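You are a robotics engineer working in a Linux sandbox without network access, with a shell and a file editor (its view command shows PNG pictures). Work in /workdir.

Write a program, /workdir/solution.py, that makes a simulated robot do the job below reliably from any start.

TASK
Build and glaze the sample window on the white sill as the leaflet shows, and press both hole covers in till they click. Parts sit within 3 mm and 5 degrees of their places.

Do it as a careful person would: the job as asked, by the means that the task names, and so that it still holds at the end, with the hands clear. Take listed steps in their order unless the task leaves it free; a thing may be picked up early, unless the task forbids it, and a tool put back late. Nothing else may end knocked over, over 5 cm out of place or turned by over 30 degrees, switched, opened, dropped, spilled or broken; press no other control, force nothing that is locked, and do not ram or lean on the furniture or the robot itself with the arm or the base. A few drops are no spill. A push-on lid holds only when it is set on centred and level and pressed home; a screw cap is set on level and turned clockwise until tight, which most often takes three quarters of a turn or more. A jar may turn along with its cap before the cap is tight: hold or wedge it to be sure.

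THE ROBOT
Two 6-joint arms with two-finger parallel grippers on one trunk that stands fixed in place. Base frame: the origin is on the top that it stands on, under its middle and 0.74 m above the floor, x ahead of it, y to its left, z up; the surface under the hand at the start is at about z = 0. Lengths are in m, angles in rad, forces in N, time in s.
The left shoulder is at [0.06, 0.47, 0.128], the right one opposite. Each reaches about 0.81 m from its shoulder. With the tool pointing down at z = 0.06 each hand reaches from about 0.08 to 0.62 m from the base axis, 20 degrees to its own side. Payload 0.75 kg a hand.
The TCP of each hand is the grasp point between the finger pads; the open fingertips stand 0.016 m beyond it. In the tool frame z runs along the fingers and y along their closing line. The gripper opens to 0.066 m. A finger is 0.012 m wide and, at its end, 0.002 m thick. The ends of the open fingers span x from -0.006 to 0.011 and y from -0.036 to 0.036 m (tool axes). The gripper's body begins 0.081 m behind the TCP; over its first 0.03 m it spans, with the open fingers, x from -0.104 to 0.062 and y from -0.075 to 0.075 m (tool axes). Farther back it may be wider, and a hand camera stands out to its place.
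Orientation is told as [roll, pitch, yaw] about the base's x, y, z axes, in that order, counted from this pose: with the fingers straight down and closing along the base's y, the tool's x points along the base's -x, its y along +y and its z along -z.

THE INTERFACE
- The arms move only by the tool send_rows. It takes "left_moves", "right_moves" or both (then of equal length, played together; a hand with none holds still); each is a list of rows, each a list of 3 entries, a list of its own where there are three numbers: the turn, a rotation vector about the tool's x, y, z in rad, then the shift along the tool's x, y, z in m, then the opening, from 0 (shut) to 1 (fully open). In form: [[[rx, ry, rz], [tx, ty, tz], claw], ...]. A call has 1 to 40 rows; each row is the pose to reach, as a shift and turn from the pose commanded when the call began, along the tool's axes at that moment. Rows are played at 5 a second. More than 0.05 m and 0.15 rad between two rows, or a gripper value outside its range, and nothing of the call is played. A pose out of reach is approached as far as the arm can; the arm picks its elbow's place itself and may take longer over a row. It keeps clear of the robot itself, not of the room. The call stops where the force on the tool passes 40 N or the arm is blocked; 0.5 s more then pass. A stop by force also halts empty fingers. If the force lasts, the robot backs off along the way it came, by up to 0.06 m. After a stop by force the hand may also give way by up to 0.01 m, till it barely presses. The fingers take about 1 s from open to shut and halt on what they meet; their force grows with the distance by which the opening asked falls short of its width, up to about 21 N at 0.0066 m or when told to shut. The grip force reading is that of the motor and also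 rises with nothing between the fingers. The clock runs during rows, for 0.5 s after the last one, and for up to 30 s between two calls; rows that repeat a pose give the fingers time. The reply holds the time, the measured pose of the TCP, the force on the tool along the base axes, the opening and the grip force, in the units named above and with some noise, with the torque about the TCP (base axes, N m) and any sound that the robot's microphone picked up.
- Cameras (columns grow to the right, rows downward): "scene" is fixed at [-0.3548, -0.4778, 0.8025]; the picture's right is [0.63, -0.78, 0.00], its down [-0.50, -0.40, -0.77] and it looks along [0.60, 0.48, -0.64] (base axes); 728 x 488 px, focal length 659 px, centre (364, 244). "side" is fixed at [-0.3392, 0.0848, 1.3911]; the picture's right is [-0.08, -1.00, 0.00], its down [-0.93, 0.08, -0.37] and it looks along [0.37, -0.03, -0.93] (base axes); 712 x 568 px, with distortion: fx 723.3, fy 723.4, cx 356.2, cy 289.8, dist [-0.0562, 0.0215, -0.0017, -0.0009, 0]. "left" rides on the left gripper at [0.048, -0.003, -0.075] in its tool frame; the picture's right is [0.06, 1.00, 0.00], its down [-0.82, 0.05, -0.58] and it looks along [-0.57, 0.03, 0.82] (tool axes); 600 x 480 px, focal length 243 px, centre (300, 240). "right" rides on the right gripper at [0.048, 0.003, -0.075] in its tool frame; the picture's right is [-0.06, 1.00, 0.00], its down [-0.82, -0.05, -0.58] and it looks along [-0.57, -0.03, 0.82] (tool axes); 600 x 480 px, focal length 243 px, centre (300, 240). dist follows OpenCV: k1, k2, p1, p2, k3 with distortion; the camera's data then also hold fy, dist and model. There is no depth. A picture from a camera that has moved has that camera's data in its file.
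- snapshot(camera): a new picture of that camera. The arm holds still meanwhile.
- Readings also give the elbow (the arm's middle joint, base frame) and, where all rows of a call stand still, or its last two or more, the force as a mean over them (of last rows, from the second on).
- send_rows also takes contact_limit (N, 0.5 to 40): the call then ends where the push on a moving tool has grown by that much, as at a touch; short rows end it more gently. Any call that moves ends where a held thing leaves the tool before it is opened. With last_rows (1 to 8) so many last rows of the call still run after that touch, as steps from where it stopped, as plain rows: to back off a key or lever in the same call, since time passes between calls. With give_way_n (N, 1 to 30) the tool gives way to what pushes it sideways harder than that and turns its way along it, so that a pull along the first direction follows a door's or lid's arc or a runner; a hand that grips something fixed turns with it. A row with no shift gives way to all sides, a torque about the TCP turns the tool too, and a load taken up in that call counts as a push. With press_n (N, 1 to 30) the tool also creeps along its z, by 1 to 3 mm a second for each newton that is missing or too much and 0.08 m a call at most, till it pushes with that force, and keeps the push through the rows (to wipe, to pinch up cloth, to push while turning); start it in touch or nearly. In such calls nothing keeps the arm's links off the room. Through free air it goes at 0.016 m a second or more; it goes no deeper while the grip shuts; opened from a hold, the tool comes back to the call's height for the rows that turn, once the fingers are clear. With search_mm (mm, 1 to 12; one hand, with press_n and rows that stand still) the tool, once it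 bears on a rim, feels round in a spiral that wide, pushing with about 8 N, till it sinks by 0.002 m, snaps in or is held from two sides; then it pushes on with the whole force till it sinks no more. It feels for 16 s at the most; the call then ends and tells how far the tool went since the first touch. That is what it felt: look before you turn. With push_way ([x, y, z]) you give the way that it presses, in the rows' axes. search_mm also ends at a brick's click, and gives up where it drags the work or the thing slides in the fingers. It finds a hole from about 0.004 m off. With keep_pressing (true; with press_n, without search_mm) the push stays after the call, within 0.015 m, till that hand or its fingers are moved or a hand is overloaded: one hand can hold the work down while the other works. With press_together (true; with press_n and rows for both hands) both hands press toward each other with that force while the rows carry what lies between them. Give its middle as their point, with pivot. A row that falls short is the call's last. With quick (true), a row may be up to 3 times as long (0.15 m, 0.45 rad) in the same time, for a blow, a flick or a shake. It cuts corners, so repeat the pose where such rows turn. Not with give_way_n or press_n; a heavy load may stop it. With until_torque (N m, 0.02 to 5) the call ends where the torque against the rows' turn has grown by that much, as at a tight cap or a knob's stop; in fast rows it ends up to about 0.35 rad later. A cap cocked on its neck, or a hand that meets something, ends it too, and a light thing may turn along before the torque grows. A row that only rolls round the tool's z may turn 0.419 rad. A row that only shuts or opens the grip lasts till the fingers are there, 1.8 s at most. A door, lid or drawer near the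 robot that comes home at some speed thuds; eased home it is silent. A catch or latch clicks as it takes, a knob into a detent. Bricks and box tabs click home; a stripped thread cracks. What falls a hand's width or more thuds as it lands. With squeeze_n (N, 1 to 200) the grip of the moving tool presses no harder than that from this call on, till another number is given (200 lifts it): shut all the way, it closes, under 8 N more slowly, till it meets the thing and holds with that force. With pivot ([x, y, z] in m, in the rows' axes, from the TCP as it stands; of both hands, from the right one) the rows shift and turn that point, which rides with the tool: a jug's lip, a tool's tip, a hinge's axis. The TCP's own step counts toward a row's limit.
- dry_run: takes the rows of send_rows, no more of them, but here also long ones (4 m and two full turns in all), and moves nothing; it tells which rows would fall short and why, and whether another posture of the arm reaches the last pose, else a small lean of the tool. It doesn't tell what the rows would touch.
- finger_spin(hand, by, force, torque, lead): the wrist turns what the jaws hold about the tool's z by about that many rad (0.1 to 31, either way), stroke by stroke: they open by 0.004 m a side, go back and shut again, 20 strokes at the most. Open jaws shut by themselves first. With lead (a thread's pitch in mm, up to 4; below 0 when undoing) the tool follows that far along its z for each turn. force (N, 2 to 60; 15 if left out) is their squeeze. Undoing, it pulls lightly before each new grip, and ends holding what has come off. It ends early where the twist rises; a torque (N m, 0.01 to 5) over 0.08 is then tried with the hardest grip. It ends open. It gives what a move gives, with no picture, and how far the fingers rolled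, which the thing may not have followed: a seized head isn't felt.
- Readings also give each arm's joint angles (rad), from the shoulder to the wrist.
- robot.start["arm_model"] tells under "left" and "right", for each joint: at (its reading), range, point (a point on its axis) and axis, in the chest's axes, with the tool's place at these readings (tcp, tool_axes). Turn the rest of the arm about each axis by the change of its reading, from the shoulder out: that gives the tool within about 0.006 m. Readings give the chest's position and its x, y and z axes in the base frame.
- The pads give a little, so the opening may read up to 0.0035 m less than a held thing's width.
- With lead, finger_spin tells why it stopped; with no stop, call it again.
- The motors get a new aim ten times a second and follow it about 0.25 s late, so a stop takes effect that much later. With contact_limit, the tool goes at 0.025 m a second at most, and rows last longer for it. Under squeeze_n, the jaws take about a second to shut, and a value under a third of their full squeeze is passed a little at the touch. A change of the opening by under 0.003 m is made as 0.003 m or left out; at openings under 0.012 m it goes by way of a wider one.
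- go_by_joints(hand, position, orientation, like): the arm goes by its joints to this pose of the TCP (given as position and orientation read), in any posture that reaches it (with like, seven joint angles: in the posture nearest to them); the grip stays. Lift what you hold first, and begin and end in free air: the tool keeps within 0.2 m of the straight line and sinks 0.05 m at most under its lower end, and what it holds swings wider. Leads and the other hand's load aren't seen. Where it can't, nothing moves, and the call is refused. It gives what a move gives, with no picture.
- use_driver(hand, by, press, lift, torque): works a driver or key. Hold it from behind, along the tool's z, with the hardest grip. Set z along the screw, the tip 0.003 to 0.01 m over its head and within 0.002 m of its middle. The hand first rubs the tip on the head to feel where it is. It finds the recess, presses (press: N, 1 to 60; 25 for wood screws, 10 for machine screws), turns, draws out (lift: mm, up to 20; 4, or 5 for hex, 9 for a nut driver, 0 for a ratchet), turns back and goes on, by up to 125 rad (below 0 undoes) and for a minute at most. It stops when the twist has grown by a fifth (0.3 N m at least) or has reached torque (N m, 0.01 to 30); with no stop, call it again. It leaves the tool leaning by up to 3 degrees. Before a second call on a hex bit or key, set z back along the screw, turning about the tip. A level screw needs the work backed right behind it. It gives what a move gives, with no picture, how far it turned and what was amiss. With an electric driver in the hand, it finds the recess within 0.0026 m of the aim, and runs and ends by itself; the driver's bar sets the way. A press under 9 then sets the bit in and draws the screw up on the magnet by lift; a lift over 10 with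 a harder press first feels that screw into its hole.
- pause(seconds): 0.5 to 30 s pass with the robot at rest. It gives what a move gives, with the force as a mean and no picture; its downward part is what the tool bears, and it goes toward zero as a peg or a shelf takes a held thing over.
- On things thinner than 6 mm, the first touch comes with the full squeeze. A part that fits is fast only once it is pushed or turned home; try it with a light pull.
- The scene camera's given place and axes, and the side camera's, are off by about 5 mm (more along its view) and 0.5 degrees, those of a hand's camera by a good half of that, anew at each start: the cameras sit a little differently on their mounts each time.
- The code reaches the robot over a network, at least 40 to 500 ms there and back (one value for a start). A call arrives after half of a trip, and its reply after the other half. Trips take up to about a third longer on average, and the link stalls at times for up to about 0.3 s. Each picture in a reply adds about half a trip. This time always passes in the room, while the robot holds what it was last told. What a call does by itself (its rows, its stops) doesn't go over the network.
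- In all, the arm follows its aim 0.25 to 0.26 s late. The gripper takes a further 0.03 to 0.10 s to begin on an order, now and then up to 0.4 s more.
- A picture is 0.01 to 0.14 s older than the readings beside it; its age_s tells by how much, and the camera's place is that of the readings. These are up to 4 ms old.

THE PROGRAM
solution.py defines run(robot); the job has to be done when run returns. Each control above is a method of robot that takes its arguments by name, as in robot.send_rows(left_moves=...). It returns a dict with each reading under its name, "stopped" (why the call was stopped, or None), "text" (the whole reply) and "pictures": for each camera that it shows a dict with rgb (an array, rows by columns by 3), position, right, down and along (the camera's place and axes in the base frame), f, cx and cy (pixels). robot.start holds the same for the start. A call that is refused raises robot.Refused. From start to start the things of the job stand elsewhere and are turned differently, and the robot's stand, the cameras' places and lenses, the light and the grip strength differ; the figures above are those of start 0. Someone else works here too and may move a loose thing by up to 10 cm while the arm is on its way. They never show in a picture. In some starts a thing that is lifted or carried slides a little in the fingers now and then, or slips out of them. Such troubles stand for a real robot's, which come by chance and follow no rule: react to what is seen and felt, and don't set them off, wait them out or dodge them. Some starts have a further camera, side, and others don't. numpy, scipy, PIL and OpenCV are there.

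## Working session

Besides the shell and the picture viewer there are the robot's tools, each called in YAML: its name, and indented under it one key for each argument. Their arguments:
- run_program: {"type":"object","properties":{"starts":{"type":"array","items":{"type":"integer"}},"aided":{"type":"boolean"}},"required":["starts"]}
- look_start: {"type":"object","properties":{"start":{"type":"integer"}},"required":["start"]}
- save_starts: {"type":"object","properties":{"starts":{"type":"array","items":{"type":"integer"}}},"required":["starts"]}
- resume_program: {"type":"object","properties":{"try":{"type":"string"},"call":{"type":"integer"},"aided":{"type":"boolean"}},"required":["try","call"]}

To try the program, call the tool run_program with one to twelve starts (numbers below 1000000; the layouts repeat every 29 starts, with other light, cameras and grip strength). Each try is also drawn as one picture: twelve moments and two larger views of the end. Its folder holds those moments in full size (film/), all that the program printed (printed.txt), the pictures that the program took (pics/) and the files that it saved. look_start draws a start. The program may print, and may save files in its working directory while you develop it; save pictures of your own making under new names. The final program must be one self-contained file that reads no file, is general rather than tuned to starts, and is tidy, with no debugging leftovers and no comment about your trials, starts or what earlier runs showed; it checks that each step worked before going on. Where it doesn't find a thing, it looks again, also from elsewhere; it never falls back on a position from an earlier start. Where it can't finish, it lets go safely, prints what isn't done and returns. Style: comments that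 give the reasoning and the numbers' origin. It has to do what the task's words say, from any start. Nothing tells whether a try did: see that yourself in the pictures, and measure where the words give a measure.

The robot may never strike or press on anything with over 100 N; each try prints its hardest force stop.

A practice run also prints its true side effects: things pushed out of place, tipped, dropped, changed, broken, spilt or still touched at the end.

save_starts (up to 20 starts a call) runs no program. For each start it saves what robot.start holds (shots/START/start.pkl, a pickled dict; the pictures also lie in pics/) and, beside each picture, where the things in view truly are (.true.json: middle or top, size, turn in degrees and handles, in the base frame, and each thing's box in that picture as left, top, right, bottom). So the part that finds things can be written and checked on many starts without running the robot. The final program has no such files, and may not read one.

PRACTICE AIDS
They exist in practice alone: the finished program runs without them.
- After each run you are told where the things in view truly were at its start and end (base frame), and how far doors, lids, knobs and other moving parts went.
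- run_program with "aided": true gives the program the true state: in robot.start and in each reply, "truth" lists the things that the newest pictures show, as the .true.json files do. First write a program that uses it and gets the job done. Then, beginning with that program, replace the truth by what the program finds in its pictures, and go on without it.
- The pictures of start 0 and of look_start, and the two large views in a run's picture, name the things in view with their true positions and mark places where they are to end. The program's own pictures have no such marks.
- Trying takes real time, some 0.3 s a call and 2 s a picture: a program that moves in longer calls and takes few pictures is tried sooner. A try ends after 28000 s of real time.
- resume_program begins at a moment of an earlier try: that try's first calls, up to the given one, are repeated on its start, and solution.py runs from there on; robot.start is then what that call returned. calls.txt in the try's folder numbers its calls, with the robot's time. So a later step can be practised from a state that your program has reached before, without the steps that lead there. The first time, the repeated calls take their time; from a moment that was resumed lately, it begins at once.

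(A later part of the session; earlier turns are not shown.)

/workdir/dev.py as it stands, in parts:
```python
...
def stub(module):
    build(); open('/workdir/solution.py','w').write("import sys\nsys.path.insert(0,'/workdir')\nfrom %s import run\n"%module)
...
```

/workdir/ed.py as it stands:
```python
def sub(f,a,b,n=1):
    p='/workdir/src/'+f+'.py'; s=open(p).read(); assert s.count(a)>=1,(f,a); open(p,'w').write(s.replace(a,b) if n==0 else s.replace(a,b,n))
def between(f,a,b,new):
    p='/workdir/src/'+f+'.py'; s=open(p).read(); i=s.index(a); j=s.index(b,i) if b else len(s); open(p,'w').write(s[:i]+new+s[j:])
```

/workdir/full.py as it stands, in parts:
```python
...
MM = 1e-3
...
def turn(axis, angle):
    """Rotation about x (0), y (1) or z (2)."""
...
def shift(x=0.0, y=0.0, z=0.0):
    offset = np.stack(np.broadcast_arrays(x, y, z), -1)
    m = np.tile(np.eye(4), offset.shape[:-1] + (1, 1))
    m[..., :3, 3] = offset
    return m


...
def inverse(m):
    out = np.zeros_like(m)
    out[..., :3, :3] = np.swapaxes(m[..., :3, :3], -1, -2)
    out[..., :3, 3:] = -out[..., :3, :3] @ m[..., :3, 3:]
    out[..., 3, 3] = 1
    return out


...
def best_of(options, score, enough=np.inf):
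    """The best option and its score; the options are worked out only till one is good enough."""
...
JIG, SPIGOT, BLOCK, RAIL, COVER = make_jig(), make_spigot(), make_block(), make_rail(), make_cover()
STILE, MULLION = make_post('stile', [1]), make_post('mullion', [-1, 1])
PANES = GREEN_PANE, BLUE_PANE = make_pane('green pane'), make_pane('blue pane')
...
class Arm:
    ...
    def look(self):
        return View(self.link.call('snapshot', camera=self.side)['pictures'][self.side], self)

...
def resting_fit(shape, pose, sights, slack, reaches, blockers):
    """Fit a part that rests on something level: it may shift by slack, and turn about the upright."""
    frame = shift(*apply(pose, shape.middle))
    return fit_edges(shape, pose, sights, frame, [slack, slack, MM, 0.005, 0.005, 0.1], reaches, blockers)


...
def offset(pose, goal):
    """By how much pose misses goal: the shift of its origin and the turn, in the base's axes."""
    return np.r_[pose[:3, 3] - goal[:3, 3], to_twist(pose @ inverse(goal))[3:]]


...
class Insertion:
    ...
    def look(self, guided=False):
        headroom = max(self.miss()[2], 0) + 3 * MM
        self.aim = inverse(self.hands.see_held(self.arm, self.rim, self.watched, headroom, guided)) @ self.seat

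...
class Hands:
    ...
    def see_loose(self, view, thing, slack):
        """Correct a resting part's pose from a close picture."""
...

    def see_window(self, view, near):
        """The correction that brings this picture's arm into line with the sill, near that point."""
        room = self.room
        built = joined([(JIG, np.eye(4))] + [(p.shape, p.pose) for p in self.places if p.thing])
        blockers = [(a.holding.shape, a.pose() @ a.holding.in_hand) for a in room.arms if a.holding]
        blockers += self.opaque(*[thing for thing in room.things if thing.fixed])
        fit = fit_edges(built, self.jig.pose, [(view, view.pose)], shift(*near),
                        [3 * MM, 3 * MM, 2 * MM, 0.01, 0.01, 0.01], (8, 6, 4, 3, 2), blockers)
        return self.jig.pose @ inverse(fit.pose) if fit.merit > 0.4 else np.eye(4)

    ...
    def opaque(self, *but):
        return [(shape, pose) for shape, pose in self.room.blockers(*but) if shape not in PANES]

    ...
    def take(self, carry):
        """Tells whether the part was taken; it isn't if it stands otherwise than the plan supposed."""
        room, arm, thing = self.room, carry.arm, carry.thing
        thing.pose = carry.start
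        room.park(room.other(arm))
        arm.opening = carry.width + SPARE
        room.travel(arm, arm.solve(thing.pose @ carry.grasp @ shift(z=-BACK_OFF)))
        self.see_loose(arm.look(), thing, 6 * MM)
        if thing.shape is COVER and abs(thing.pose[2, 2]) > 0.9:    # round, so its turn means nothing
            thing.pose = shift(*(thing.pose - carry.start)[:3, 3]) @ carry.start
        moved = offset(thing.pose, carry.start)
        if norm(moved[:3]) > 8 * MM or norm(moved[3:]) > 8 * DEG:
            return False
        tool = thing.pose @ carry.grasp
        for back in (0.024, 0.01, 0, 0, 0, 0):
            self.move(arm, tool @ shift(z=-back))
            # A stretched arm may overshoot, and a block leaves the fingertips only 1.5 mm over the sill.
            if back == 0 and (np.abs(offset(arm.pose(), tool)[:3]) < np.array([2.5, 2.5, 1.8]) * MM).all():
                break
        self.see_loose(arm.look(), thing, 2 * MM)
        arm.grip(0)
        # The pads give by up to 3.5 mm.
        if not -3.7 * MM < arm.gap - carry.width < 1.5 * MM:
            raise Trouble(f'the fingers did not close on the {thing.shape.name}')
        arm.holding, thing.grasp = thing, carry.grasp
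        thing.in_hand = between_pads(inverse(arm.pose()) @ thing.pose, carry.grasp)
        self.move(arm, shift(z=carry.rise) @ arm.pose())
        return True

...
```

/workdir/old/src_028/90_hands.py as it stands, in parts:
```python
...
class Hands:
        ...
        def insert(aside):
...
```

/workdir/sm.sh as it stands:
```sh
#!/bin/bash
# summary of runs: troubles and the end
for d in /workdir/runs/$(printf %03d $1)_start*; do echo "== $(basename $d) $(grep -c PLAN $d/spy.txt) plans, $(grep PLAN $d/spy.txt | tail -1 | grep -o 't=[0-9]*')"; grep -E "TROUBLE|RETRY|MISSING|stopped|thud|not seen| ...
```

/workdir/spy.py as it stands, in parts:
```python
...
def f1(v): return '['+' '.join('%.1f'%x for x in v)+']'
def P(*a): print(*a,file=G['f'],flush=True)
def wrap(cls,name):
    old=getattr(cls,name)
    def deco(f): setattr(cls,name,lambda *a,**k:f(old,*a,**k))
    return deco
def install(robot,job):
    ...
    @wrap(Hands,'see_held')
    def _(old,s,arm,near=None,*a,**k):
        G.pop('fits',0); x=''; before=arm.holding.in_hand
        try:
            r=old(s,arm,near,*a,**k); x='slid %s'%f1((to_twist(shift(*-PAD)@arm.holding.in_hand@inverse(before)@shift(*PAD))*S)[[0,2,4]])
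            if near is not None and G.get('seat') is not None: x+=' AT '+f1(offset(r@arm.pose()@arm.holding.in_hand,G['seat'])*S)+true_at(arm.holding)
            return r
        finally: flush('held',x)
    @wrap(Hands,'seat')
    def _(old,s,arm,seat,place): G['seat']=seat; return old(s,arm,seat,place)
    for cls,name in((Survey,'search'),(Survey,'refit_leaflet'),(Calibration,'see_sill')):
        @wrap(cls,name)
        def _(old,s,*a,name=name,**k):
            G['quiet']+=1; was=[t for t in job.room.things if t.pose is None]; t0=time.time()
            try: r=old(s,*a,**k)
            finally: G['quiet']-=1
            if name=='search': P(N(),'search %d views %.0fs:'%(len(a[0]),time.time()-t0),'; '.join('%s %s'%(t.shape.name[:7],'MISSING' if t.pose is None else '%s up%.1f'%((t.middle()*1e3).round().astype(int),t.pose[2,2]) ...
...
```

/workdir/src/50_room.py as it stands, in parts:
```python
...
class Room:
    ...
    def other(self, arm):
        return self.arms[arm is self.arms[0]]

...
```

```bash
cd /workdir && cat src/30_vision.py src/60_calib.py
```

```text
# ---------------------------------------------------------------------------
# Pictures
# ---------------------------------------------------------------------------

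# Corners of a finger's outline in the tool frame, y counted outward from the pad: the tip's
# near and far corner, a point up the inner edge and one up the outer edge.
FINGER_CORNERS = np.array([[8.21, 0.65, 16.62], [-1.17, -0.07, 14.73],
                           [-24.62, 6.47, -50.0], [16.47, 19.38, -25.0]]) * MM
TABLE_POINTS = np.stack(grid(np.arange(-0.05, 0.6, 0.015), np.arange(-0.5, 0.55, 0.015), [0]), 1)
TABLE_COLOUR = np.array([0.42, 0.17, 4.7])      # its log ratios and brightness without a cast


def finger_corners(gap, side):
    return (FINGER_CORNERS + [0, gap / 2, 0]) * [1, side, 1]


def ramp(value, zero, one):
    return np.clip((value - zero) / (one - zero), 0, 1)


def given_pose(picture):
    axes = np.array([picture['right'], picture['down'], picture['along']], float).T
    pose = shift(*picture['position'])
    pose[:3, :3] = Rotation.from_matrix(axes).as_matrix()
    return pose


class View:
    """One picture, as a pinhole camera would have taken it."""

    def __init__(self, picture, arm=None):
        self.rgb = np.ascontiguousarray(picture['rgb'], np.uint8)
        self.focal = picture['f']
        self.centre = np.array([picture['cx'], picture['cy']]) - 0.5    # pixel i spans i .. i + 1
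        if picture.get('dist') is not None:
            lens = np.array([[self.focal, 0, self.centre[0]], [0, self.focal, self.centre[1]], [0, 0, 1]])
            self.rgb = cv2.undistort(self.rgb, lens, np.asarray(picture['dist'], float))
        self.size = np.array(self.rgb.shape[1::-1])
        self.given = given_pose(picture)
        self.arm = arm
        self.blockers = []      # what blocks this picture alone, as (shape, pose)
        self.free = np.pad(np.ones(self.size[::-1] - 8, bool), 4)       # pixels that show the room
        if arm is not None:
            self.joints, self.gap = arm.joints_for_camera(self.given), arm.gap
            self.mask_fingers()

    @property
    def pose(self):
        """Where the camera was, by the arm's present calibration."""
        if self.arm is None:
            return self.given
        return forward(self.arm.shoulder, self.joints + self.arm.offsets) @ self.arm.mount

    def project(self, points):
        """Pixels for points in the camera's frame."""
        return points[..., :2] / np.maximum(points[..., 2:], 1e-3) * self.focal + self.centre

    def pixels(self, points):
        """Rows, columns and whether the picture shows the room there."""
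        uv = np.clip(self.project(points), 0, self.size - 1).round().astype(int)
        rows, columns = uv[..., 1], uv[..., 0]
        return rows, columns, self.free[rows, columns] & (points[..., 2] > 0.02)

    def mask_fingers(self):
        mask = np.pad(np.zeros(self.size[::-1] - 2, np.uint8), 1, constant_values=1)
        for side in (-1, 1):
            near, far, inner, outer = finger_corners(self.gap, side)
            outline = [outer + [0, side * 0.15, 0], outer, near, far, inner]
            uv = self.project(apply(inverse(self.arm.mount), outline))
            uv[-1] = uv[-2] + (uv[-1] - uv[-2]) * 2     # the inner edge runs on out of the picture
            cv2.fillPoly(mask, [np.vstack([uv, [uv[0, 0], uv[-1, 1]]]).round().astype(np.int32)], 1)
        mask[-25:] = 1      # the gripper's body may show along the lower border
        self.free = cv2.dilate(mask, np.ones((7, 7), np.uint8)) == 0

    def tone(self):
        """Near-logarithmic brightness, so that edges count alike in light and shade."""
        return np.log(self.rgb.astype(np.float32) + 25) * 100

    def classes(self):
        """How well each pixel fits each colour class, 0 to 255.

        Colours are log ratios to the green table, which takes out the camera's cast: neutral
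        grey then reads -0.40 (green over red) and -0.21 (green over blue), and the table
        scatters by a fifth of that."""
        light = np.log(cv2.GaussianBlur(self.rgb.astype(np.float32), (0, 0), 0.7) + 4)
        colour = np.stack([light[..., 1] - light[..., 0], light[..., 1] - light[..., 2], light[..., 1]], -1)
        rows, columns, seen = self.pixels(apply(inverse(self.pose), TABLE_POINTS))
        samples = colour[rows[seen], columns[seen]]
        samples = samples[(np.abs(samples - TABLE_COLOUR) < [0.22, 0.2, 1.0]).all(1)]
        table = np.median(samples, 0) if len(samples) > 25 else TABLE_COLOUR
        green, yellow, bright = np.moveaxis(colour - table.astype(np.float32), -1, 0)
        greyness = -(0.40 * green + 0.21 * yellow) / 0.204
        tint = 0.886 * yellow - 0.465 * green       # across that line: toward red, or below 0 toward blue
        plain = ramp(greyness, 0.25, 0.45) * ramp(greyness, 1.6, 1.3) * ramp(np.abs(tint - 0.03), 0.2, 0.13)
        maps = [None] * 9
        maps[TABLE] = ramp(greyness, 0.4, 0.22) * ramp(np.abs(tint), 0.16, 0.1)
        maps[RED] = ramp(green, -0.9, -1.1)
        maps[WOOD] = ramp(green, -0.42, -0.52) * ramp(green, -1.1, -0.9) * ramp(yellow, -0.02, 0.08)
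        maps[BLUE] = ramp(yellow, -0.3, -0.44) * ramp(green, -0.32, -0.17)
        maps[WHITE] = plain * ramp(bright, -0.3, 0.1)
        maps[GREY] = plain * ramp(bright, -1.3, -1.0)
        maps[BLACK] = plain * ramp(bright, 0.0, -0.3)
        maps[PLAIN], maps[NOT_TABLE] = plain, 1 - maps[TABLE]
        return (np.array(maps) * 255).astype(np.uint8)


def hidden(points, eye, boxes, shrink=0.15 * MM):
    """Whether the line from each point to the eye passes through one of the boxes."""
    way = eye - points
    way = np.where(np.abs(way) < 1e-9, 1e-9, way)[:, None]
    a = (boxes[None, :, :, 0] + shrink - points[:, None]) / way
    b = (boxes[None, :, :, 1] - shrink - points[:, None]) / way
    enter, leave = np.minimum(a, b).max(2), np.maximum(a, b).min(2)
    return ((leave > enter) & (leave > 0) & (enter < 1)).any(1)


def blocked(points, eye, blockers):
    """Whether other things, given as (shape, pose), stand between the points and the eye."""
    out = np.zeros(len(points), bool)
    for shape, pose in blockers:
        back = inverse(pose)
        out |= hidden(apply(back, points), apply(back, eye), shape.bulk, -0.5 * MM)
    return out


def colour_score(view, shape, poses, keep=slice(None)):
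    """For poses in the camera's frame: the share of marks in the right colour less the share
    in a wrong one. Marks that can't be seen count for nothing."""
    rows, columns, seen = view.pixels(apply(poses, shape.marks[keep]))
    return (seen * (view.classes[shape.colours[keep], rows, columns] / 127.5 - 1)).mean(-1)


def climb(score, start, spread, rounds=7, count=250):
    """Maximise a rough score by sampling ever closer round the best tenth of the samples."""
    random = np.random.default_rng(0)
    middle, spread = np.array(start, float), np.array(spread, float)
    for _ in range(rounds):
        tries = middle + spread * random.standard_normal((count, len(middle)))
        tries[0] = middle
        best = tries[np.argsort(-score(tries))[:count // 10]]
        middle, spread = best.mean(0), 0.75 * best.std(0) + 0.25 * spread
    return middle, float(score(middle[None])[0])


# ---------------------------------------------------------------------------
# Fitting a shape's edges to pictures
# ---------------------------------------------------------------------------

def outline_edges(view, shape, pose):
    """The shape's own edges, and the outlines that its round pieces have in this view."""
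    edges, earlier = [shape.edges], []
    for body in shape.bodies:
        uv = view.project(apply(pose, body)).astype(np.float32)
        hull = cv2.convexHull(uv, returnPoints=False)[:, 0]
        pairs = np.stack([hull, np.roll(hull, -1)], 1)
        keep = [all(cv2.pointPolygonTest(other, tuple(map(float, uv[pair].mean(0))), True) < -0.5
                    for other in earlier) for pair in pairs]
        edges.append(body[pairs[keep]])
        earlier.append(uv[hull])
    return np.concatenate(edges)


def edge_samples(view, camera, shape, pose, blockers=(), spacing=4.0):
    """Visible points on the shape's edges, with their pixels and the edges' normals there."""
    seen_as = inverse(camera) @ pose
    edges = outline_edges(view, shape, seen_as)
    way = edges[:, 1] - edges[:, 0]
    ends = [np.clip(view.project(apply(seen_as, edges[:, i])), -300, 900) for i in (0, 1)]
    counts = np.maximum((norm(ends[1] - ends[0]) / spacing).round().astype(int), 1)
    edge = np.repeat(np.arange(len(edges)), counts)
    along = (np.arange(len(edge)) - np.repeat(np.cumsum(counts) - counts, counts) + 0.5) / counts[edge]
    points, way = edges[edge, 0] + along[:, None] * way[edge], way[edge]
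    keep = view.pixels(apply(seen_as, points))[2]
    points, way = points[keep], way[keep]
    keep = ~hidden(points, inverse(seen_as)[:3, 3], shape.solids)
    points, way = points[keep], way[keep]
    keep = ~blocked(apply(pose, points), camera[:3, 3], [*blockers, *view.blockers])
    points, way = points[keep], way[keep]
    uv = view.project(apply(seen_as, points))
    step = view.project(apply(seen_as, points + 1e-3 * way)) - uv
    return points, uv, np.stack([-step[:, 1], step[:, 0]], 1) / (norm(step)[:, None] + 1e-12)


def cross_sections(tone, uv, normals, reach):
    """The picture's slope across each edge, in half pixels from -reach to reach."""
    steps = np.arange(-reach - 1, reach + 1.01, 0.5)
    tangents = normals[:, ::-1] * [1, -1]
    section = 0
    for aside in (-1.5, -0.5, 0.5, 1.5):
        at = (uv[:, None] + steps[:, None] * normals[:, None] + aside * tangents[:, None]).astype(np.float32)
        section = section + cv2.remap(tone, at[..., 0], at[..., 1], cv2.INTER_CUBIC,
                                      borderMode=cv2.BORDER_REPLICATE) / 4
    return steps[1:-1], section[:, 2:] - section[:, :-2]


def best_peak(steps, slope, reach):
    """Offset and strength of the strongest slope, with nearer ones preferred."""
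    inner = slope[:, 1:-1]
    peak = (inner >= slope[:, :-2]) & (inner > slope[:, 2:]) & (inner > 3)      # 3: above the grain
    merit = np.where(peak, np.sqrt(np.abs(inner)) * np.exp(-0.5 * (steps[1:-1] / (0.7 * reach)) ** 2), 0)
    i, j = np.arange(len(slope)), merit.argmax(1) + 1
    a, b, c = slope[i, j - 1], slope[i, j], slope[i, j + 1]
    offset = steps[j] + np.clip(0.25 * (a - c) / np.minimum(a - 2 * b + c, -1e-6), -0.5, 0.5)
    return offset, np.where(merit.max(1) > 0, b, 0)


def twist_jacobian(view, frame, points, normals):
    """Pixels along the normals for a twist about frame (its pose in the camera's frame)."""
    depth = points[:, 2:]
    pull = np.hstack([normals / depth, -(normals * points[:, :2]).sum(1)[:, None] / depth ** 2]) * view.focal
    return np.hstack([pull @ frame[:3, :3], np.cross(points - frame[:3, 3], pull) @ frame[:3, :3]])


class Fit:
    """pose; information about a twist in the fit's frame; hits: for each picture, how well each
    of the edges' samples was found there (0 to 1)."""

    def __init__(self, pose, information, hits):
        self.pose, self.information = pose, information
        counts, found = np.array([[len(some), some.sum()] for some in hits]).reshape(-1, 2).T
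        # A near picture that shows a part end on must not outvote one that shows it from the side.
        votes = np.minimum(counts, 60)
        self.support = (votes * found / counts).sum() / max(votes.sum(), 1)
        self.found = found.sum()
        self.merit = self.support * min(self.found / 14, 1)     # a few samples prove nothing
        self.gain = self.found - 0.35 * counts.sum()            # beyond what chance would find


def fit_edges(shape, pose, sights, frame, sigma, reaches=(6, 4, 3, 2), blockers=()):
    """Move the pose till the shape's edges lie on the pictures' edges.

    sights are (view, camera pose). The pose is expected to be right to sigma, as a twist about
    frame. Each round searches reach pixels to both sides of every edge."""
    prior = np.diag(1 / np.asarray(sigma, float) ** 2)
    held, twist = inverse(frame) @ pose, np.zeros(6)
    for reach in reaches:
        matches = []
        for view, camera in sights:
            points, uv, normals = edge_samples(view, camera, shape, pose, blockers)
            if len(points):
                steps, slope = cross_sections(view.tone, uv, normals, reach)
                offset, strength = best_peak(steps, np.sqrt((slope ** 2).mean(2)), reach)
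                matches.append((view, inverse(camera), points, uv + offset[:, None] * normals, normals, strength))
        if not matches:
            return Fit(pose, np.zeros((6, 6)), [])
        strength = np.concatenate([m[5] for m in matches])
        for _ in range(4):
            moved = frame @ shift(*twist[:3])
            jacobian, misses = [], []
            for view, back, points, goal, normals, _ in matches:
                seen = apply(back @ pose, points)
                jacobian.append(twist_jacobian(view, back @ moved, seen, normals))
                misses.append(((view.project(seen) - goal) * normals).sum(1))
            jacobian, misses = np.vstack(jacobian), np.concatenate(misses)
            # Neighbouring samples err alike, so each counts as if it were good to reach / 2 pixels.
            weight = np.minimum(strength / 12, 1) / (1 + (4 * misses / reach) ** 2) * (2 / reach) ** 2
            information = jacobian.T @ (jacobian * weight[:, None])
            twist = twist - np.linalg.solve(information + prior, jacobian.T @ (weight * misses) + prior @ twist)
            pose = frame @ from_twist(twist) @ held
    hits = np.minimum(strength / 8, 1) * np.exp(-0.5 * (misses / 0.7) ** 2)
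    return Fit(pose, information, np.split(hits, np.cumsum([len(m[2]) for m in matches[:-1]], dtype=int)))


def best_fit(fits, enough=1.0):
    return best_of(fits, lambda fit: fit.merit, enough)[0]


def fit_mount(view, mount):
    """The camera's true place on the hand, from where the dark, open fingers show."""
    edges = []
    for side in (-1, 1):
        near, far, inner, outer = finger_corners(view.gap, side)
        # Each edge runs so that its normal points away from the finger.
        edges += [pair[::side] for pair in ((near, far), (far, inner), (outer, near))]
    points = np.vstack([np.linspace(a, b, int(norm(b - a) / MM) + 2)[1:-1] for a, b in edges])
    ways = np.vstack([np.tile(b - a, (int(norm(b - a) / MM), 1)) for a, b in edges])
    tone = view.tone.mean(2)
    # For the wide search the brightness is capped, which leaves the fingers' outline as the
    # only strong edge.
    capped = np.minimum(tone, np.median(tone[~view.free]) + 55)
    prior = np.diag(1 / np.array([2.5 * MM] * 3 + [0.004] * 3) ** 2)    # the stated mounting errors
    twist = np.zeros(6)
    for reach in (20, 14, 10, 6, 4, 3, 2, 2):
        back = from_twist(twist) @ inverse(mount)
        uv = view.project(apply(back, points))
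        step = view.project(apply(back, points + 1e-3 * ways)) - uv
        normals = np.stack([-step[:, 1], step[:, 0]], 1) / norm(step)[:, None]
        sections = cross_sections(capped if reach > 3 else tone, uv, normals, reach)
        offset, strength = best_peak(*sections, 10 * reach)
        strength = strength * ((uv > 3) & (uv < view.size - 4)).all(1)
        goal = uv + offset[:, None] * normals
        for _ in range(3):
            seen = apply(from_twist(twist) @ inverse(mount), points)
            misses = ((view.project(seen) - goal) * normals).sum(1)
            jacobian = twist_jacobian(view, np.eye(4), seen, normals)
            weight = np.minimum(strength / 12, 1) / (1 + (4 * misses / reach) ** 2) * (2 / reach) ** 2
            information = jacobian.T @ (jacobian * weight[:, None])
            twist = twist - np.linalg.solve(information + prior, jacobian.T @ (weight * misses) + prior @ twist)
    hits = (strength > 6) & (np.abs(misses) < 0.7)
    return Fit(mount @ inverse(from_twist(twist)), information / 10 + prior, [hits])


# ---------------------------------------------------------------------------
# Calibration: the clamped sill is the gauge for both arms
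# ---------------------------------------------------------------------------

# How far the true joints may be off the read ones (rad): 2 to 6 degrees at the tool in all.
OFFSET_SIGMA = np.array([0.015, 0.012, 0.015, 0.035, 0.035, 0.05])
# What no calibration explains: the play of the joints, seen 0.12 m before the camera.
PLAY_SIGMA = np.array([0.3 * MM] * 3 + [0.002] * 3)


def flat_search(views, shape, xs, ys, yaws, spread):
    """The pose on the table that fits the colours best, and its mean score."""
    backs = [inverse(view.pose) for view in views]

    def score(tries):
        poses = flat_pose(*tries.T)
        return sum(colour_score(view, shape, back @ poses) for view, back in zip(views, backs)) / len(views)

    tries = np.stack(grid(xs, ys, yaws), 1)
    scores = np.concatenate([score(part) for part in np.array_split(tries, len(tries) // 2000 + 1)])
    best, merit = climb(score, tries[scores.argmax()], spread, rounds=5, count=150)
    return flat_pose(*best), merit


def twist_carrier(pose):
    """Takes a twist about pose into the frame in which pose is given."""
    out = np.zeros((6, 6))
    out[:3, :3] = out[3:, 3:] = pose[:3, :3]
    out[:3, 3:] = np.cross(pose[:3, 3], pose[:3, :3].T).T
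    return out


class Calibration:
    """Finds the sill's pose, each arm's joint offsets and each camera's mount together."""

    def __init__(self, arms, jig):
        self.arms, self.jig = arms, jig
        self.first_guess = jig.pose
        self.fingers = {}           # side: the mount as the fingers show it
        self.sightings = []         # arm, read joints, the sill's pose in the camera, weights

    def see_fingers(self, view):
        fit, side = fit_mount(view, MOUNTS[view.arm.side]), view.arm.side
        if side not in self.fingers or fit.support > self.fingers[side].support + 0.02:
            self.fingers[side] = fit
            view.arm.mount = fit.pose
            view.mask_fingers()

    def see_sill(self, view, blockers=()):
        """Add a picture of the sill; tells whether it could be used."""
        arm, jig = view.arm, self.jig.pose
        known = sum(sighting[0] is arm for sighting in self.sightings)
        camera = view.pose
        if known < 3:
            # The arm may still be degrees off: bring the colours to fit first.
            keep = ~hidden(JIG.marks, apply(inverse(jig), camera[:3, 3]), JIG.solids)

            def cameras(tries):
                return (shift(*tries[:, 6:].T) @ forward(arm.shoulder, view.joints + arm.offsets + tries[:, :6])
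                        @ arm.mount)

            best, _ = climb(lambda tries: colour_score(view, JIG, inverse(cameras(tries)) @ jig, keep),
                            np.zeros(9), np.r_[OFFSET_SIGMA, 0.01, 0.01, 0.002], rounds=12, count=400)
            camera = cameras(best[None])[0]
        fits = [fit_edges(JIG, jig, [(view, camera)], jig, [0.01] * 3 + [0.05] * 3, reaches, blockers)
                for reaches in ((12, 9, 7, 5, 3, 2, 2), (6, 5, 4, 3, 2, 2))]
        fit = max(fits, key=lambda f: f.found)
        if fit.support < 0.45 or fit.found < 100:
            return False
        carrier = twist_carrier(inverse(jig) @ camera @ shift(z=0.12))
        spread = 4 * np.linalg.inv(fit.information + np.eye(6)) + carrier @ np.diag(PLAY_SIGMA ** 2) @ carrier.T
        self.sightings.append((arm, view.joints, inverse(camera) @ fit.pose,
                               np.linalg.inv(np.linalg.cholesky(spread))))
        self.solve()
        return True

    def misses(self, x):
        """The weighted misses of all sightings (a row each) and of what was known before."""
        jig = self.first_guess @ shift(*x[:3]) @ turn(2, x[3])
        before = [x[:4] / [0.02, 0.02, 0.0005, 0.05]]
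        rows = []
        for arm, (offsets, twist) in zip(self.arms, x[4:].reshape(2, 2, 6)):
            fingers = self.fingers[arm.side]
            before += [offsets / OFFSET_SIGMA, twist @ np.linalg.cholesky(fingers.information)]
            own = [sighting[1:] for sighting in self.sightings if sighting[0] is arm]
            if own:
                joints, seen, weights = map(np.array, zip(*own))
                cameras = forward(arm.shoulder, joints + offsets) @ fingers.pose @ from_twist(twist)
                rows.append(np.einsum('nij,nj->ni', weights, to_twist(inverse(jig) @ cameras @ seen)))
        return np.vstack(rows), np.concatenate(before)

    def solve(self):
        x, trust = np.zeros(28), 1.0
        for step in range(6):
            def flat(at):
                rows, before = self.misses(at)
                return np.r_[(rows * trust).ravel(), before]

            here = flat(x)
            jacobian = np.array([(flat(x + 1e-6 * e) - here) / 1e-6 for e in np.eye(len(x))]).T
            x = x - np.linalg.lstsq(jacobian, here, rcond=None)[0]
            if step:    # a sighting that is far off the rest was a false fit
                trust = 1 / np.sqrt(1 + (norm(self.misses(x)[0])[:, None] / 5) ** 4)
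        self.jig.pose = self.first_guess @ shift(*x[:3]) @ turn(2, x[3])
        for arm, (offsets, twist) in zip(self.arms, x[4:].reshape(2, 2, 6)):
            arm.offsets, arm.mount = offsets, self.fingers[arm.side].pose @ from_twist(twist)
```

```bash
cd /workdir && cat > /tmp/e.py <<'EOF'
import sys; sys.path.insert(0,'/workdir')
from ed import *
sub('90_hands','''    def see_window(self, view, near):''','''    def was_mistaken(self, view, thing):
        """From afar a part's quarter turns look much alike, and so do a stile and the mullion. Tells
        whether this close picture has put such a mistake right. A wrong pose finds nine tenths of
        the right one's edges at most, so a rival has to be as much better to count."""
        if thing.shape in (*PANES, RAIL, COVER):
            return False
        sights, blockers, middle = [(view, view.pose)], self.opaque(thing), shift(*thing.middle())
        starts = middle @ turn(2, np.arange(4) * np.pi / 2) @ inverse(middle) @ thing.pose
        rivals = [other for other in self.room.things if thing.shape is STILE and other.shape is MULLION]
        fits = ((who, resting_fit(who.shape, start, sights, 4 * MM, (9, 6, 4, 3, 2), blockers))
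                for who in [thing] + rivals if not who.fixed for start in starts)
        (who, fit), gain = best_of(fits, lambda pair: pair[1].gain)
        if gain < 1.15 * abs(resting_fit(thing.shape, thing.pose, sights, 2 * MM, (3, 2), blockers).gain):
            return False
        thing.pose, who.pose = who.pose, fit.pose
        return True

    def see_window(self, view, near):''')
sub('90_hands','''        self.see_loose(arm.look(), thing, 6 * MM)
        if thing.shape is COVER''','''        view = arm.look()
        self.see_loose(view, thing, 6 * MM)
        if self.was_mistaken(view, thing):
            return False
        if thing.shape is COVER''')
EOF
python /tmp/e.py
cat >> spy.py <<'EOF'
EOF
python - <<'EOF'
s=open('/workdir/spy.py').read()
s=s.replace("""    @wrap(Hands,'seat')""","""    @wrap(Hands,'was_mistaken')
    def _(old,s,view,thing):
        G['quiet']+=1; was=thing.pose
        try: r=old(s,view,thing)
        finally: G['quiet']-=1
        if r: P(N(),'MISTAKEN',thing.shape.name,'' if thing.pose is None else f1(offset(thing.pose,was)*S))
        return r
    @wrap(Hands,'seat')""",1)
open('/workdir/spy.py','w').write(s)
EOF
sed -i 's/TROUBLE|RETRY/TROUBLE|MISTAKEN|RETRY/' sm.sh
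python -c "import dev; dev.stub('y1')"; cat solution.py
```

```text
import sys
sys.path.insert(0,'/workdir')
from y1 import run
```

run_program:
  starts: [27,28,1,7,12,23,0,2]
  aided: true

```text
start 27: the program ran to its end; ended at 1161 s after 672 calls; force stops 0; side effects: none; picture: runs/032_start27/film.png
truly, at the start (base frame, m): frame spigot middle [0.368, -0.265, 0.023], turned 179.0 degrees; white window stile middle [0.059, -0.108, 0.052], turned -51.0 degrees; frame spigot middle [0.018, -0.265, 0.023], turned -24.0 degrees; white window mullion middle [0.342, -0.03, 0.052], turned -156.0 degrees; frame spigot middle [0.278, -0.337, 0.023], turned -76.0 degrees; white window stile middle [0.226, -0.249, 0.052], turned -74.0 degrees; blue setting block middle [0.209, 0.34, 0.009], turned 93.0 degrees; blue setting block middle [0.178, 0.186, 0.009], turned -77.0 degrees; blue setting block middle [0.105, 0.293, 0.009], turned -133.0 degrees; blue setting block middle [0.355, 0.07, 0.009], turned 49.0 degrees; green tinted pane middle [0.271, 0.415, 0.055], turned -90.0 degrees; blue tinted pane middle [0.331, 0.415, 0.055], turned -90.0 degrees; white head rail middle [0.122, 0.07, 0.019], turned -90.0 degrees; black hole cover middle [0.173, -0.181, 0.008], turned -84.0 degrees; black hole cover middle [0.252, -0.427, 0.008], turned 177.0 degrees; leaflet middle [0.502, 0.011, 0.133], turned -89.0 degrees
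truly, at the end (base frame, m): frame spigot middle [0.241, 0.07, 0.043], turned 90.0 degrees; white window stile middle [0.241, 0.243, 0.092], turned -90.0 degrees; frame spigot middle [0.241, 0.248, 0.043], turned -90.0 degrees; white window mullion middle [0.242, 0.07, 0.092], turned -90.0 degrees; frame spigot middle [0.241, -0.108, 0.043], turned -90.0 degrees; white window stile middle [0.242, -0.104, 0.092], turned 90.0 degrees; blue setting block middle [0.241, 0.195, 0.044], turned -90.0 degrees; blue setting block middle [0.241, 0.017, 0.044], turned 90.0 degrees; blue setting block middle [0.242, 0.122, 0.044], turned 90.0 degrees; blue setting block middle [0.241, -0.056, 0.044], turned 90.0 degrees; green tinted pane middle [0.242, 0.158, 0.092], turned -90.0 degrees; blue tinted pane middle [0.242, -0.021, 0.092], turned 90.0 degrees; white head rail middle [0.242, 0.07, 0.148], turned -90.0 degrees; black hole cover middle [0.242, 0.248, 0.167], turned -83.0 degrees; black hole cover middle [0.242, -0.108, 0.167], turned -99.0 degrees
middle spigot: stopped in row 7 (right hand): the held thing left the tool; the commanded pose is now the measured one
setting block 2: the setting block is not where it was
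The window is built and both covers have clicked.

start 28: the program ran to its end; ended at 915 s after 610 calls; force stops 0; side effects: none; picture: runs/032_start28/film.png
truly, at the start (base frame, m): frame spigot middle [0.073, 0.125, 0.023], turned 4.0 degrees; white window stile middle [0.403, -0.093, 0.052], turned 170.0 degrees; frame spigot middle [0.227, -0.1, 0.023], turned -28.0 degrees; white window mullion middle [0.401, -0.186, 0.052], turned 50.0 degrees; frame spigot middle [0.258, -0.179, 0.023], turned 114.0 degrees; white window stile middle [0.362, -0.254, 0.052], turned -39.0 degrees; blue setting block middle [0.217, 0.422, 0.009], turned 131.0 degrees; blue setting block middle [0.437, 0.275, 0.009], turned 67.0 degrees; blue setting block middle [0.207, 0.324, 0.009], turned -118.0 degrees; blue setting block middle [0.424, 0.203, 0.009], turned 134.0 degrees; green tinted pane middle [0.321, 0.415, 0.055], turned -90.0 degrees; blue tinted pane middle [0.381, 0.415, 0.055], turned -90.0 degrees; white head rail middle [0.159, 0.038, 0.019], turned -85.0 degrees; black hole cover middle [0.093, -0.234, 0.008], turned -152.0 degrees; black hole cover middle [0.079, -0.352, 0.008], turned -58.0 degrees; leaflet middle [0.567, 0.059, 0.133], turned -91.0 degrees
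truly, at the end (base frame, m): frame spigot middle [0.291, 0.248, 0.043], turned 90.0 degrees; white window stile middle [0.291, 0.244, 0.092], turned -90.0 degrees; frame spigot middle [0.291, 0.07, 0.043], turned -90.0 degrees; white window mullion middle [0.291, 0.07, 0.092], turned -90.0 degrees; frame spigot middle [0.291, -0.108, 0.043], turned 90.0 degrees; white window stile middle [0.291, -0.104, 0.092], turned 90.0 degrees; blue setting block middle [0.291, 0.196, 0.044], turned 90.0 degrees; blue setting block middle [0.292, 0.017, 0.044], turned 90.0 degrees; blue setting block middle [0.291, 0.121, 0.044], turned -90.0 degrees; blue setting block middle [0.291, -0.056, 0.044], turned 90.0 degrees; green tinted pane middle [0.291, 0.159, 0.092], turned -90.0 degrees; blue tinted pane middle [0.291, -0.018, 0.092], turned 90.0 degrees; white head rail middle [0.292, 0.07, 0.148], turned -90.0 degrees; black hole cover middle [0.083, -0.051, 0.008], turned 92.0 degrees; black hole cover middle [0.292, 0.248, 0.167], turned -140.0 degrees
left hole cover: the hole cover is not where it was
Stopped: Hopeless('no hand can bring the right hole cover to its place')
Not done: right hole cover

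start 1: the program ran to its end; ended at 966 s after 535 calls; force stops 0; side effects: none; picture: runs/032_start1/film.png
truly, at the start (base frame, m): frame spigot middle [0.484, -0.149, 0.023], turned 140.0 degrees; white window stile middle [0.439, 0.007, 0.052], turned -113.0 degrees; frame spigot middle [0.294, -0.27, 0.023], turned 11.0 degrees; white window mullion middle [0.112, 0.103, 0.052], turned -136.0 degrees; frame spigot middle [0.066, -0.271, 0.023], turned 25.0 degrees; white window stile middle [0.454, -0.276, 0.052], turned -69.0 degrees; blue setting block middle [0.162, 0.283, 0.009], turned -40.0 degrees; blue setting block middle [0.281, 0.158, 0.009], turned 106.0 degrees; blue setting block middle [0.267, 0.105, 0.009], turned 62.0 degrees; blue setting block middle [0.43, -0.063, 0.009], turned -174.0 degrees; green tinted pane middle [0.371, 0.365, 0.055], turned -90.0 degrees; blue tinted pane middle [0.431, 0.365, 0.055], turned -90.0 degrees; white head rail middle [0.213, 0.039, 0.019], turned -91.0 degrees; black hole cover middle [0.274, -0.046, 0.008], turned -149.0 degrees; black hole cover middle [0.474, -0.071, 0.008], turned 98.0 degrees; leaflet middle [0.617, -0.04, 0.133], turned -89.0 degrees
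truly, at the end (base frame, m): frame spigot middle [0.341, 0.198, 0.043], turned -90.0 degrees; white window stile middle [0.342, 0.194, 0.092], turned -90.0 degrees; frame spigot middle [0.341, 0.02, 0.043], turned 90.0 degrees; white window mullion middle [0.341, 0.02, 0.092], turned 90.0 degrees; frame spigot middle [0.341, -0.158, 0.043], turned -90.0 degrees; white window stile middle [0.341, -0.154, 0.092], turned 90.0 degrees; blue setting block middle [0.342, 0.146, 0.044], turned -90.0 degrees; blue setting block middle [0.341, 0.072, 0.044], turned -90.0 degrees; blue setting block middle [0.341, -0.032, 0.044], turned -89.0 degrees; blue setting block middle [0.341, -0.106, 0.044], turned 90.0 degrees; green tinted pane middle [0.342, 0.111, 0.092], turned -90.0 degrees; blue tinted pane middle [0.342, -0.07, 0.092], turned -90.0 degrees; white head rail middle [0.342, 0.02, 0.148], turned 90.0 degrees; black hole cover middle [0.342, 0.198, 0.167], turned -129.0 degrees; black hole cover middle [0.342, -0.158, 0.167], turned 47.0 degrees
The window is built and both covers have clicked.

start 7: the program ran to its end; ended at 876 s after 513 calls; force stops 0; side effects: none; picture: runs/032_start7/film.png
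truly, at the start (base frame, m): frame spigot middle [0.164, -0.352, 0.023], turned -97.0 degrees; white window stile middle [0.292, -0.279, 0.052], turned -111.0 degrees; frame spigot middle [0.403, -0.043, 0.023], turned -128.0 degrees; white window mullion middle [0.445, -0.109, 0.052], turned 164.0 degrees; frame spigot middle [0.254, -0.118, 0.023], turned 49.0 degrees; white window stile middle [0.521, -0.227, 0.052], turned 105.0 degrees; blue setting block middle [0.216, 0.388, 0.009], turned -1.0 degrees; blue setting block middle [0.316, 0.447, 0.009], turned -55.0 degrees; blue setting block middle [0.246, 0.147, 0.009], turned 115.0 degrees; blue setting block middle [0.213, 0.293, 0.009], turned 168.0 degrees; green tinted pane middle [0.371, 0.365, 0.055], turned -90.0 degrees; blue tinted pane middle [0.431, 0.365, 0.055], turned -90.0 degrees; white head rail middle [0.159, -0.016, 0.019], turned -96.0 degrees; black hole cover middle [0.245, -0.171, 0.008], turned 44.0 degrees; black hole cover middle [0.435, -0.448, 0.008], turned -100.0 degrees; leaflet middle [0.617, 0.033, 0.133], turned -88.0 degrees
truly, at the end (base frame, m): frame spigot middle [0.341, -0.158, 0.043], turned 90.0 degrees; white window stile middle [0.34, -0.154, 0.092], turned 91.0 degrees; frame spigot middle [0.341, 0.198, 0.043], turned -90.0 degrees; white window mullion middle [0.341, 0.02, 0.092], turned -90.0 degrees; frame spigot middle [0.341, 0.02, 0.043], turned 90.0 degrees; white window stile middle [0.341, 0.194, 0.092], turned -90.0 degrees; blue setting block middle [0.341, 0.072, 0.044], turned -91.0 degrees; blue setting block middle [0.341, 0.146, 0.044], turned 90.0 degrees; blue setting block middle [0.341, -0.106, 0.044], turned 90.0 degrees; blue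 setting block middle [0.341, -0.032, 0.044], turned 90.0 degrees; green tinted pane middle [0.341, 0.11, 0.092], turned -90.0 degrees; blue tinted pane middle [0.466, -0.046, 0.003], turned -77.0 degrees; white head rail middle [0.159, -0.016, 0.019], turned -96.0 degrees; black hole cover middle [0.245, -0.171, 0.008], turned 44.0 degrees; black hole cover middle [0.435, -0.448, 0.008], turned -100.0 degrees
blue pane: out of reach
blue pane: stopped in row 9 (left hand): the held thing left the tool; the commanded pose is now the measured one
Stopped: Hopeless('the blue pane is nowhere to be seen')
Not done: blue pane, head rail, left hole cover, right hole cover

start 12: the program ran to its end; ended at 1222 s after 611 calls; force stops 0; side effects: none; picture: runs/032_start12/film.png
truly, at the start (base frame, m): frame spigot middle [0.438, -0.141, 0.023], turned -141.0 degrees; white window stile middle [0.186, -0.355, 0.052], turned -104.0 degrees; frame spigot middle [0.232, -0.214, 0.023], turned 45.0 degrees; white window mullion middle [0.265, -0.384, 0.052], turned 163.0 degrees; frame spigot middle [0.171, -0.292, 0.023], turned 75.0 degrees; white window stile middle [0.281, -0.513, 0.052], turned -89.0 degrees; blue setting block middle [0.185, 0.316, 0.009], turned 82.0 degrees; blue setting block middle [0.6, 0.208, 0.009], turned -93.0 degrees; blue setting block middle [0.425, 0.081, 0.009], turned -51.0 degrees; blue setting block middle [0.482, 0.179, 0.009], turned -43.0 degrees; green tinted pane middle [0.371, 0.265, 0.055], turned -90.0 degrees; blue tinted pane middle [0.431, 0.265, 0.055], turned -90.0 degrees; white head rail middle [0.195, 0.068, 0.019], turned 80.0 degrees; black hole cover middle [0.35, -0.41, 0.008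], turned 40.0 degrees; black hole cover middle [0.429, -0.314, 0.008], turned -146.0 degrees; leaflet middle [0.581, -0.139, 0.133], turned -87.0 degrees
truly, at the end (base frame, m): white window stile middle [0.341, 0.094, 0.092], turned -90.0 degrees; frame spigot middle [0.341, -0.08, 0.043], turned 90.0 degrees; white window mullion middle [0.341, -0.08, 0.092], turned 90.0 degrees; frame spigot middle [0.341, -0.258, 0.043], turned -90.0 degrees; white window stile middle [0.341, -0.254, 0.092], turned 90.0 degrees; blue setting block middle [0.341, 0.046, 0.044], turned -91.0 degrees; blue setting block middle [0.341, -0.028, 0.044], turned -90.0 degrees; blue setting block middle [0.341, -0.206, 0.044], turned -90.0 degrees; blue setting block middle [0.341, -0.133, 0.044], turned -90.0 degrees; green tinted pane middle [0.342, 0.008, 0.092], turned -90.0 degrees; blue tinted pane middle [0.34, -0.169, 0.092], turned 90.0 degrees; white head rail middle [0.341, -0.08, 0.148], turned 90.0 degrees; black hole cover middle [0.34, -0.258, 0.167], turned 110.0 degrees; black hole cover middle [0.342, 0.098, 0.167], turned -157.0 degrees; tongued end channel middle [0.251, 0.756, 0.043], turned -86.0 degrees; leaflet middle [0.581, -0.139, 0.133], turned -87.0 degrees
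The window is built and both covers have clicked.

start 23: the program ran to its end; ended at 810 s after 554 calls; force stops 0; side effects: none; picture: runs/032_start23/film.png
truly, at the start (base frame, m): frame spigot middle [0.323, -0.254, 0.023], turned 135.0 degrees; white window stile middle [0.435, -0.19, 0.052], turned -66.0 degrees; frame spigot middle [0.37, -0.308, 0.023], turned 93.0 degrees; white window mullion middle [0.461, -0.253, 0.052], turned 11.0 degrees; frame spigot middle [0.278, -0.094, 0.023], turned -148.0 degrees; white window stile middle [0.326, -0.527, 0.052], turned -180.0 degrees; blue setting block middle [0.487, 0.392, 0.009], turned 91.0 degrees; blue setting block middle [0.466, 0.137, 0.009], turned -31.0 degrees; blue setting block middle [0.084, 0.331, 0.009], turned 2.0 degrees; blue setting block middle [0.407, 0.062, 0.009], turned 135.0 degrees; green tinted pane middle [0.371, 0.365, 0.055], turned -90.0 degrees; blue tinted pane middle [0.431, 0.365, 0.055], turned -90.0 degrees; white head rail middle [0.15, -0.067, 0.019], turned 74.0 degrees; black hole cover middle [0.32, -0.336, 0.008], turned -175.0 degrees; black hole cover middle [0.162, -0.353, 0.008], turned 122.0 degrees; leaflet middle [0.6, 0.067, 0.133], turned -91.0 degrees
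truly, at the end (base frame, m): frame spigot middle [0.341, 0.02, 0.043], turned -90.0 degrees; white window stile middle [0.341, 0.193, 0.092], turned -90.0 degrees; frame spigot middle [0.341, -0.158, 0.043], turned 90.0 degrees; white window mullion middle [0.341, 0.019, 0.092], turned -90.0 degrees; frame spigot middle [0.341, 0.198, 0.043], turned -90.0 degrees; white window stile middle [0.342, -0.154, 0.092], turned 90.0 degrees; blue setting block middle [0.342, 0.146, 0.044], turned 90.0 degrees; blue setting block middle [0.341, -0.032, 0.044], turned -90.0 degrees; blue setting block middle [0.341, 0.072, 0.044], turned -90.0 degrees; blue setting block middle [0.341, -0.106, 0.044], turned -90.0 degrees; green tinted pane middle [0.342, 0.108, 0.092], turned -90.0 degrees; blue tinted pane middle [0.342, -0.071, 0.092], turned -90.0 degrees; white head rail middle [0.341, 0.019, 0.148], turned 90.0 degrees; black hole cover middle [0.341, 0.197, 0.167], turned -76.0 degrees; black hole cover middle [0.341, -0.159, 0.167], turned 102.0 degrees
The window is built and both covers have clicked.

start 0: the program ran to its end; ended at 955 s after 534 calls; force stops 0; side effects: none; picture: runs/032_start0/film.png
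truly, at the start (base frame, m): frame spigot middle [0.417, 0.017, 0.023], turned -64.0 degrees; white window stile middle [0.268, -0.239, 0.052], turned -155.0 degrees; frame spigot middle [0.034, 0.094, 0.023], turned 165.0 degrees; white window mullion middle [0.334, -0.336, 0.052], turned 20.0 degrees; frame spigot middle [0.357, -0.102, 0.023], turned -64.0 degrees; white window stile middle [0.355, -0.404, 0.052], turned -111.0 degrees; blue setting block middle [0.085, 0.094, 0.009], turned 15.0 degrees; blue setting block middle [0.122, 0.264, 0.009], turned -21.0 degrees; blue setting block middle [0.186, 0.384, 0.009], turned 89.0 degrees; blue setting block middle [0.369, 0.104, 0.009], turned -86.0 degrees; green tinted pane middle [0.321, 0.415, 0.055], turned -90.0 degrees; blue tinted pane middle [0.381, 0.415, 0.055], turned -90.0 degrees; white head rail middle [0.164, 0.041, 0.019], turned -92.0 degrees; black hole cover middle [0.502, -0.301, 0.008], turned 136.0 degrees; black hole cover middle [0.271, -0.403, 0.008], turned 27.0 degrees; leaflet middle [0.566, 0.071, 0.133], turned -90.0 degrees
truly, at the end (base frame, m): frame spigot middle [0.291, 0.07, 0.043], turned 90.0 degrees; white window stile middle [0.292, 0.243, 0.092], turned -90.0 degrees; frame spigot middle [0.291, 0.248, 0.043], turned 90.0 degrees; white window mullion middle [0.292, 0.069, 0.092], turned -90.0 degrees; frame spigot middle [0.291, -0.108, 0.043], turned 90.0 degrees; white window stile middle [0.292, -0.104, 0.092], turned 90.0 degrees; blue setting block middle [0.291, -0.057, 0.044], turned 90.0 degrees; blue setting block middle [0.292, 0.121, 0.044], turned 90.0 degrees; blue setting block middle [0.291, 0.195, 0.044], turned 90.0 degrees; blue setting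 block middle [0.292, 0.017, 0.044], turned 90.0 degrees; green tinted pane middle [0.292, 0.158, 0.092], turned -90.0 degrees; blue tinted pane middle [0.292, -0.021, 0.092], turned 90.0 degrees; white head rail middle [0.292, 0.07, 0.148], turned 90.0 degrees; black hole cover middle [0.292, 0.248, 0.167], turned -124.0 degrees; black hole cover middle [0.292, -0.108, 0.167], turned 106.0 degrees
The window is built and both covers have clicked.

start 2: the program ran to its end; ended at 863 s after 522 calls; force stops 0; side effects: none; picture: runs/032_start2/film.png
truly, at the start (base frame, m): frame spigot middle [0.332, -0.378, 0.023], turned 0.0 degrees; white window stile middle [0.254, -0.316, 0.052], turned 171.0 degrees; frame spigot middle [0.401, -0.427, 0.023], turned -91.0 degrees; white window mullion middle [0.333, -0.465, 0.052], turned 160.0 degrees; frame spigot middle [0.079, -0.217, 0.023], turned -49.0 degrees; white window stile middle [0.399, -0.326, 0.052], turned -8.0 degrees; blue setting block middle [0.079, 0.234, 0.009], turned 170.0 degrees; blue setting block middle [0.208, 0.221, 0.009], turned 152.0 degrees; blue setting block middle [0.368, 0.193, 0.009], turned 37.0 degrees; blue setting block middle [0.577, 0.282, 0.009], turned 134.0 degrees; green tinted pane middle [0.321, 0.315, 0.055], turned -90.0 degrees; blue tinted pane middle [0.381, 0.315, 0.055], turned -90.0 degrees; white head rail middle [0.17, -0.049, 0.019], turned -92.0 degrees; black hole cover middle [0.238, -0.39, 0.008], turned -17.0 degrees; black hole cover middle [0.06, -0.132, 0.008], turned -62.0 degrees; leaflet middle [0.572, 0.003, 0.133], turned -90.0 degrees
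truly, at the end (base frame, m): frame spigot middle [0.291, -0.03, 0.043], turned -90.0 degrees; white window stile middle [0.292, 0.143, 0.092], turned -90.0 degrees; frame spigot middle [0.291, -0.208, 0.043], turned 90.0 degrees; white window mullion middle [0.291, -0.031, 0.092], turned -90.0 degrees; frame spigot middle [0.291, 0.148, 0.043], turned 90.0 degrees; white window stile middle [0.291, -0.204, 0.092], turned 90.0 degrees; blue setting block middle [0.291, 0.022, 0.044], turned 90.0 degrees; blue setting block middle [0.291, -0.082, 0.044], turned 90.0 degrees; blue setting block middle [0.29, -0.157, 0.044], turned 90.0 degrees; blue setting block middle [0.291, 0.096, 0.044], turned -90.0 degrees; green tinted pane middle [0.291, 0.057, 0.092], turned 90.0 degrees; blue tinted pane middle [0.29, -0.121, 0.092], turned 90.0 degrees; white head rail middle [0.291, -0.031, 0.148], turned -90.0 degrees; black hole cover middle [0.291, -0.209, 0.167], turned 40.0 degrees; black hole cover middle [0.292, 0.147, 0.167], turned 62.0 degrees
The window is built and both covers have clicked.
```

```bash
cd /workdir && ./sm.sh 32 220 10; grep -n "PLAN blue pane" runs/032_start7/spy.txt
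```

```text
== 032_start0 17 plans, t=627
== 032_start1 16 plans, t=641
174 RETRY right spigot [2.1 4.4 20.1 0.9 -0.7 -0.2]
248 RETRY setting block 3 [-0.5 0.4 2.9 -0.2 0.1 0.6]
278 RETRY setting block 4 [0.4 0.5 4.2 0.1 -0.1 -0.1]
== 032_start12 19 plans, t=766
73 RETRY left spigot [0.7 -0.4 18.3 0.2 0.2 0.1]
218 RETRY setting block 2 [1.8 -0.8 5.5 -0.3 0.0 -0.1]
== 032_start2 16 plans, t=609
73 RETRY left spigot [1.3 0.0 19.7 0.5 -0.3 -0.0]
151 RETRY setting block 1 [2.1 -1.8 5.1 -0.3 -1.3 0.1]
266 RETRY left stile [1.2 1.3 23.3 0.5 -0.4 0.1]
354 RETRY green pane [-1.0 5.5 94.0 6.3 0.1 -0.6]
== 032_start23 18 plans, t=551
== 032_start27 19 plans, t=780
  119 r to [ 376. -227.  180.] heard=thud stopped in row 7 (right hand): the held thing left the tool; the commanded pose is now the measured one
119 TROUBLE stopped in row 7 (right hand): the held thing left the tool; the commanded pose is now the measured one
141 RETRY middle spigot [-1.8 0.3 17.8 0.2 -0.2 0.3]
261 TROUBLE the setting block is not where it was
364 RETRY setting block 4 [2.0 -1.0 5.4 -0.3 -0.3 0.2]
371 RETRY setting block 4 [2.4 -0.9 5.8 -0.6 -0.5 0.0]
378 RETRY setting block 4 [2.9 -1.0 5.9 -0.6 -0.6 -0.2]
== 032_start28 18 plans, t=610
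73 RETRY left spigot [0.3 0.2 17.4 0.8 -0.3 -0.0]
164 RETRY setting block 1 [2.0 -2.2 5.4 -0.6 0.3 0.4]
221 RETRY setting block 3 [2.8 -2.3 5.3 -0.8 -0.6 -0.1]
250 RETRY setting block 4 [2.7 -1.4 6.0 -0.4 -0.0 -0.2]
257 RETRY setting block 4 [0.2 -1.1 4.5 -0.2 0.1 -0.2]
492 TROUBLE the hole cover is not where it was
609 TROUBLE! Hopeless('no hand can bring the right hole cover to its place') 
== 032_start7 14 plans, t=457
96 RETRY middle spigot [0.3 -0.1 18.1 0.2 -0.2 0.3]
133 RETRY right spigot [0.9 0.3 17.6 -0.5 -0.3 0.4]
435 RETRY blue pane [-2.5 -24.5 88.2 -13.9 1.4 0.3]
  435 l dz 33.1 miss [0.0 0.0 -33.1] rot [0.0 0.0 0.0] Fz -6  out of reach
435 TROUBLE out of reach
  436 l to [429.  66. 240.] heard=thud stopped in row 9 (left hand): the held thing left the tool; the commanded pose is now the measured one
436 TROUBLE stopped in row 9 (left hand): the held thing left the tool; the commanded pose is now the measured one
443 search 3 views 0s: blue pa MISSING
450 search 6 views 0s: blue pa MISSING
482 search 20 views 0s: blue pa MISSING
340:412 PLAN blue pane left from [424. 366.  56.] tilt -30/-30 w 6 pad [0.0 0.0 62.0] cost 1.6 direct (0s, t=457)
```

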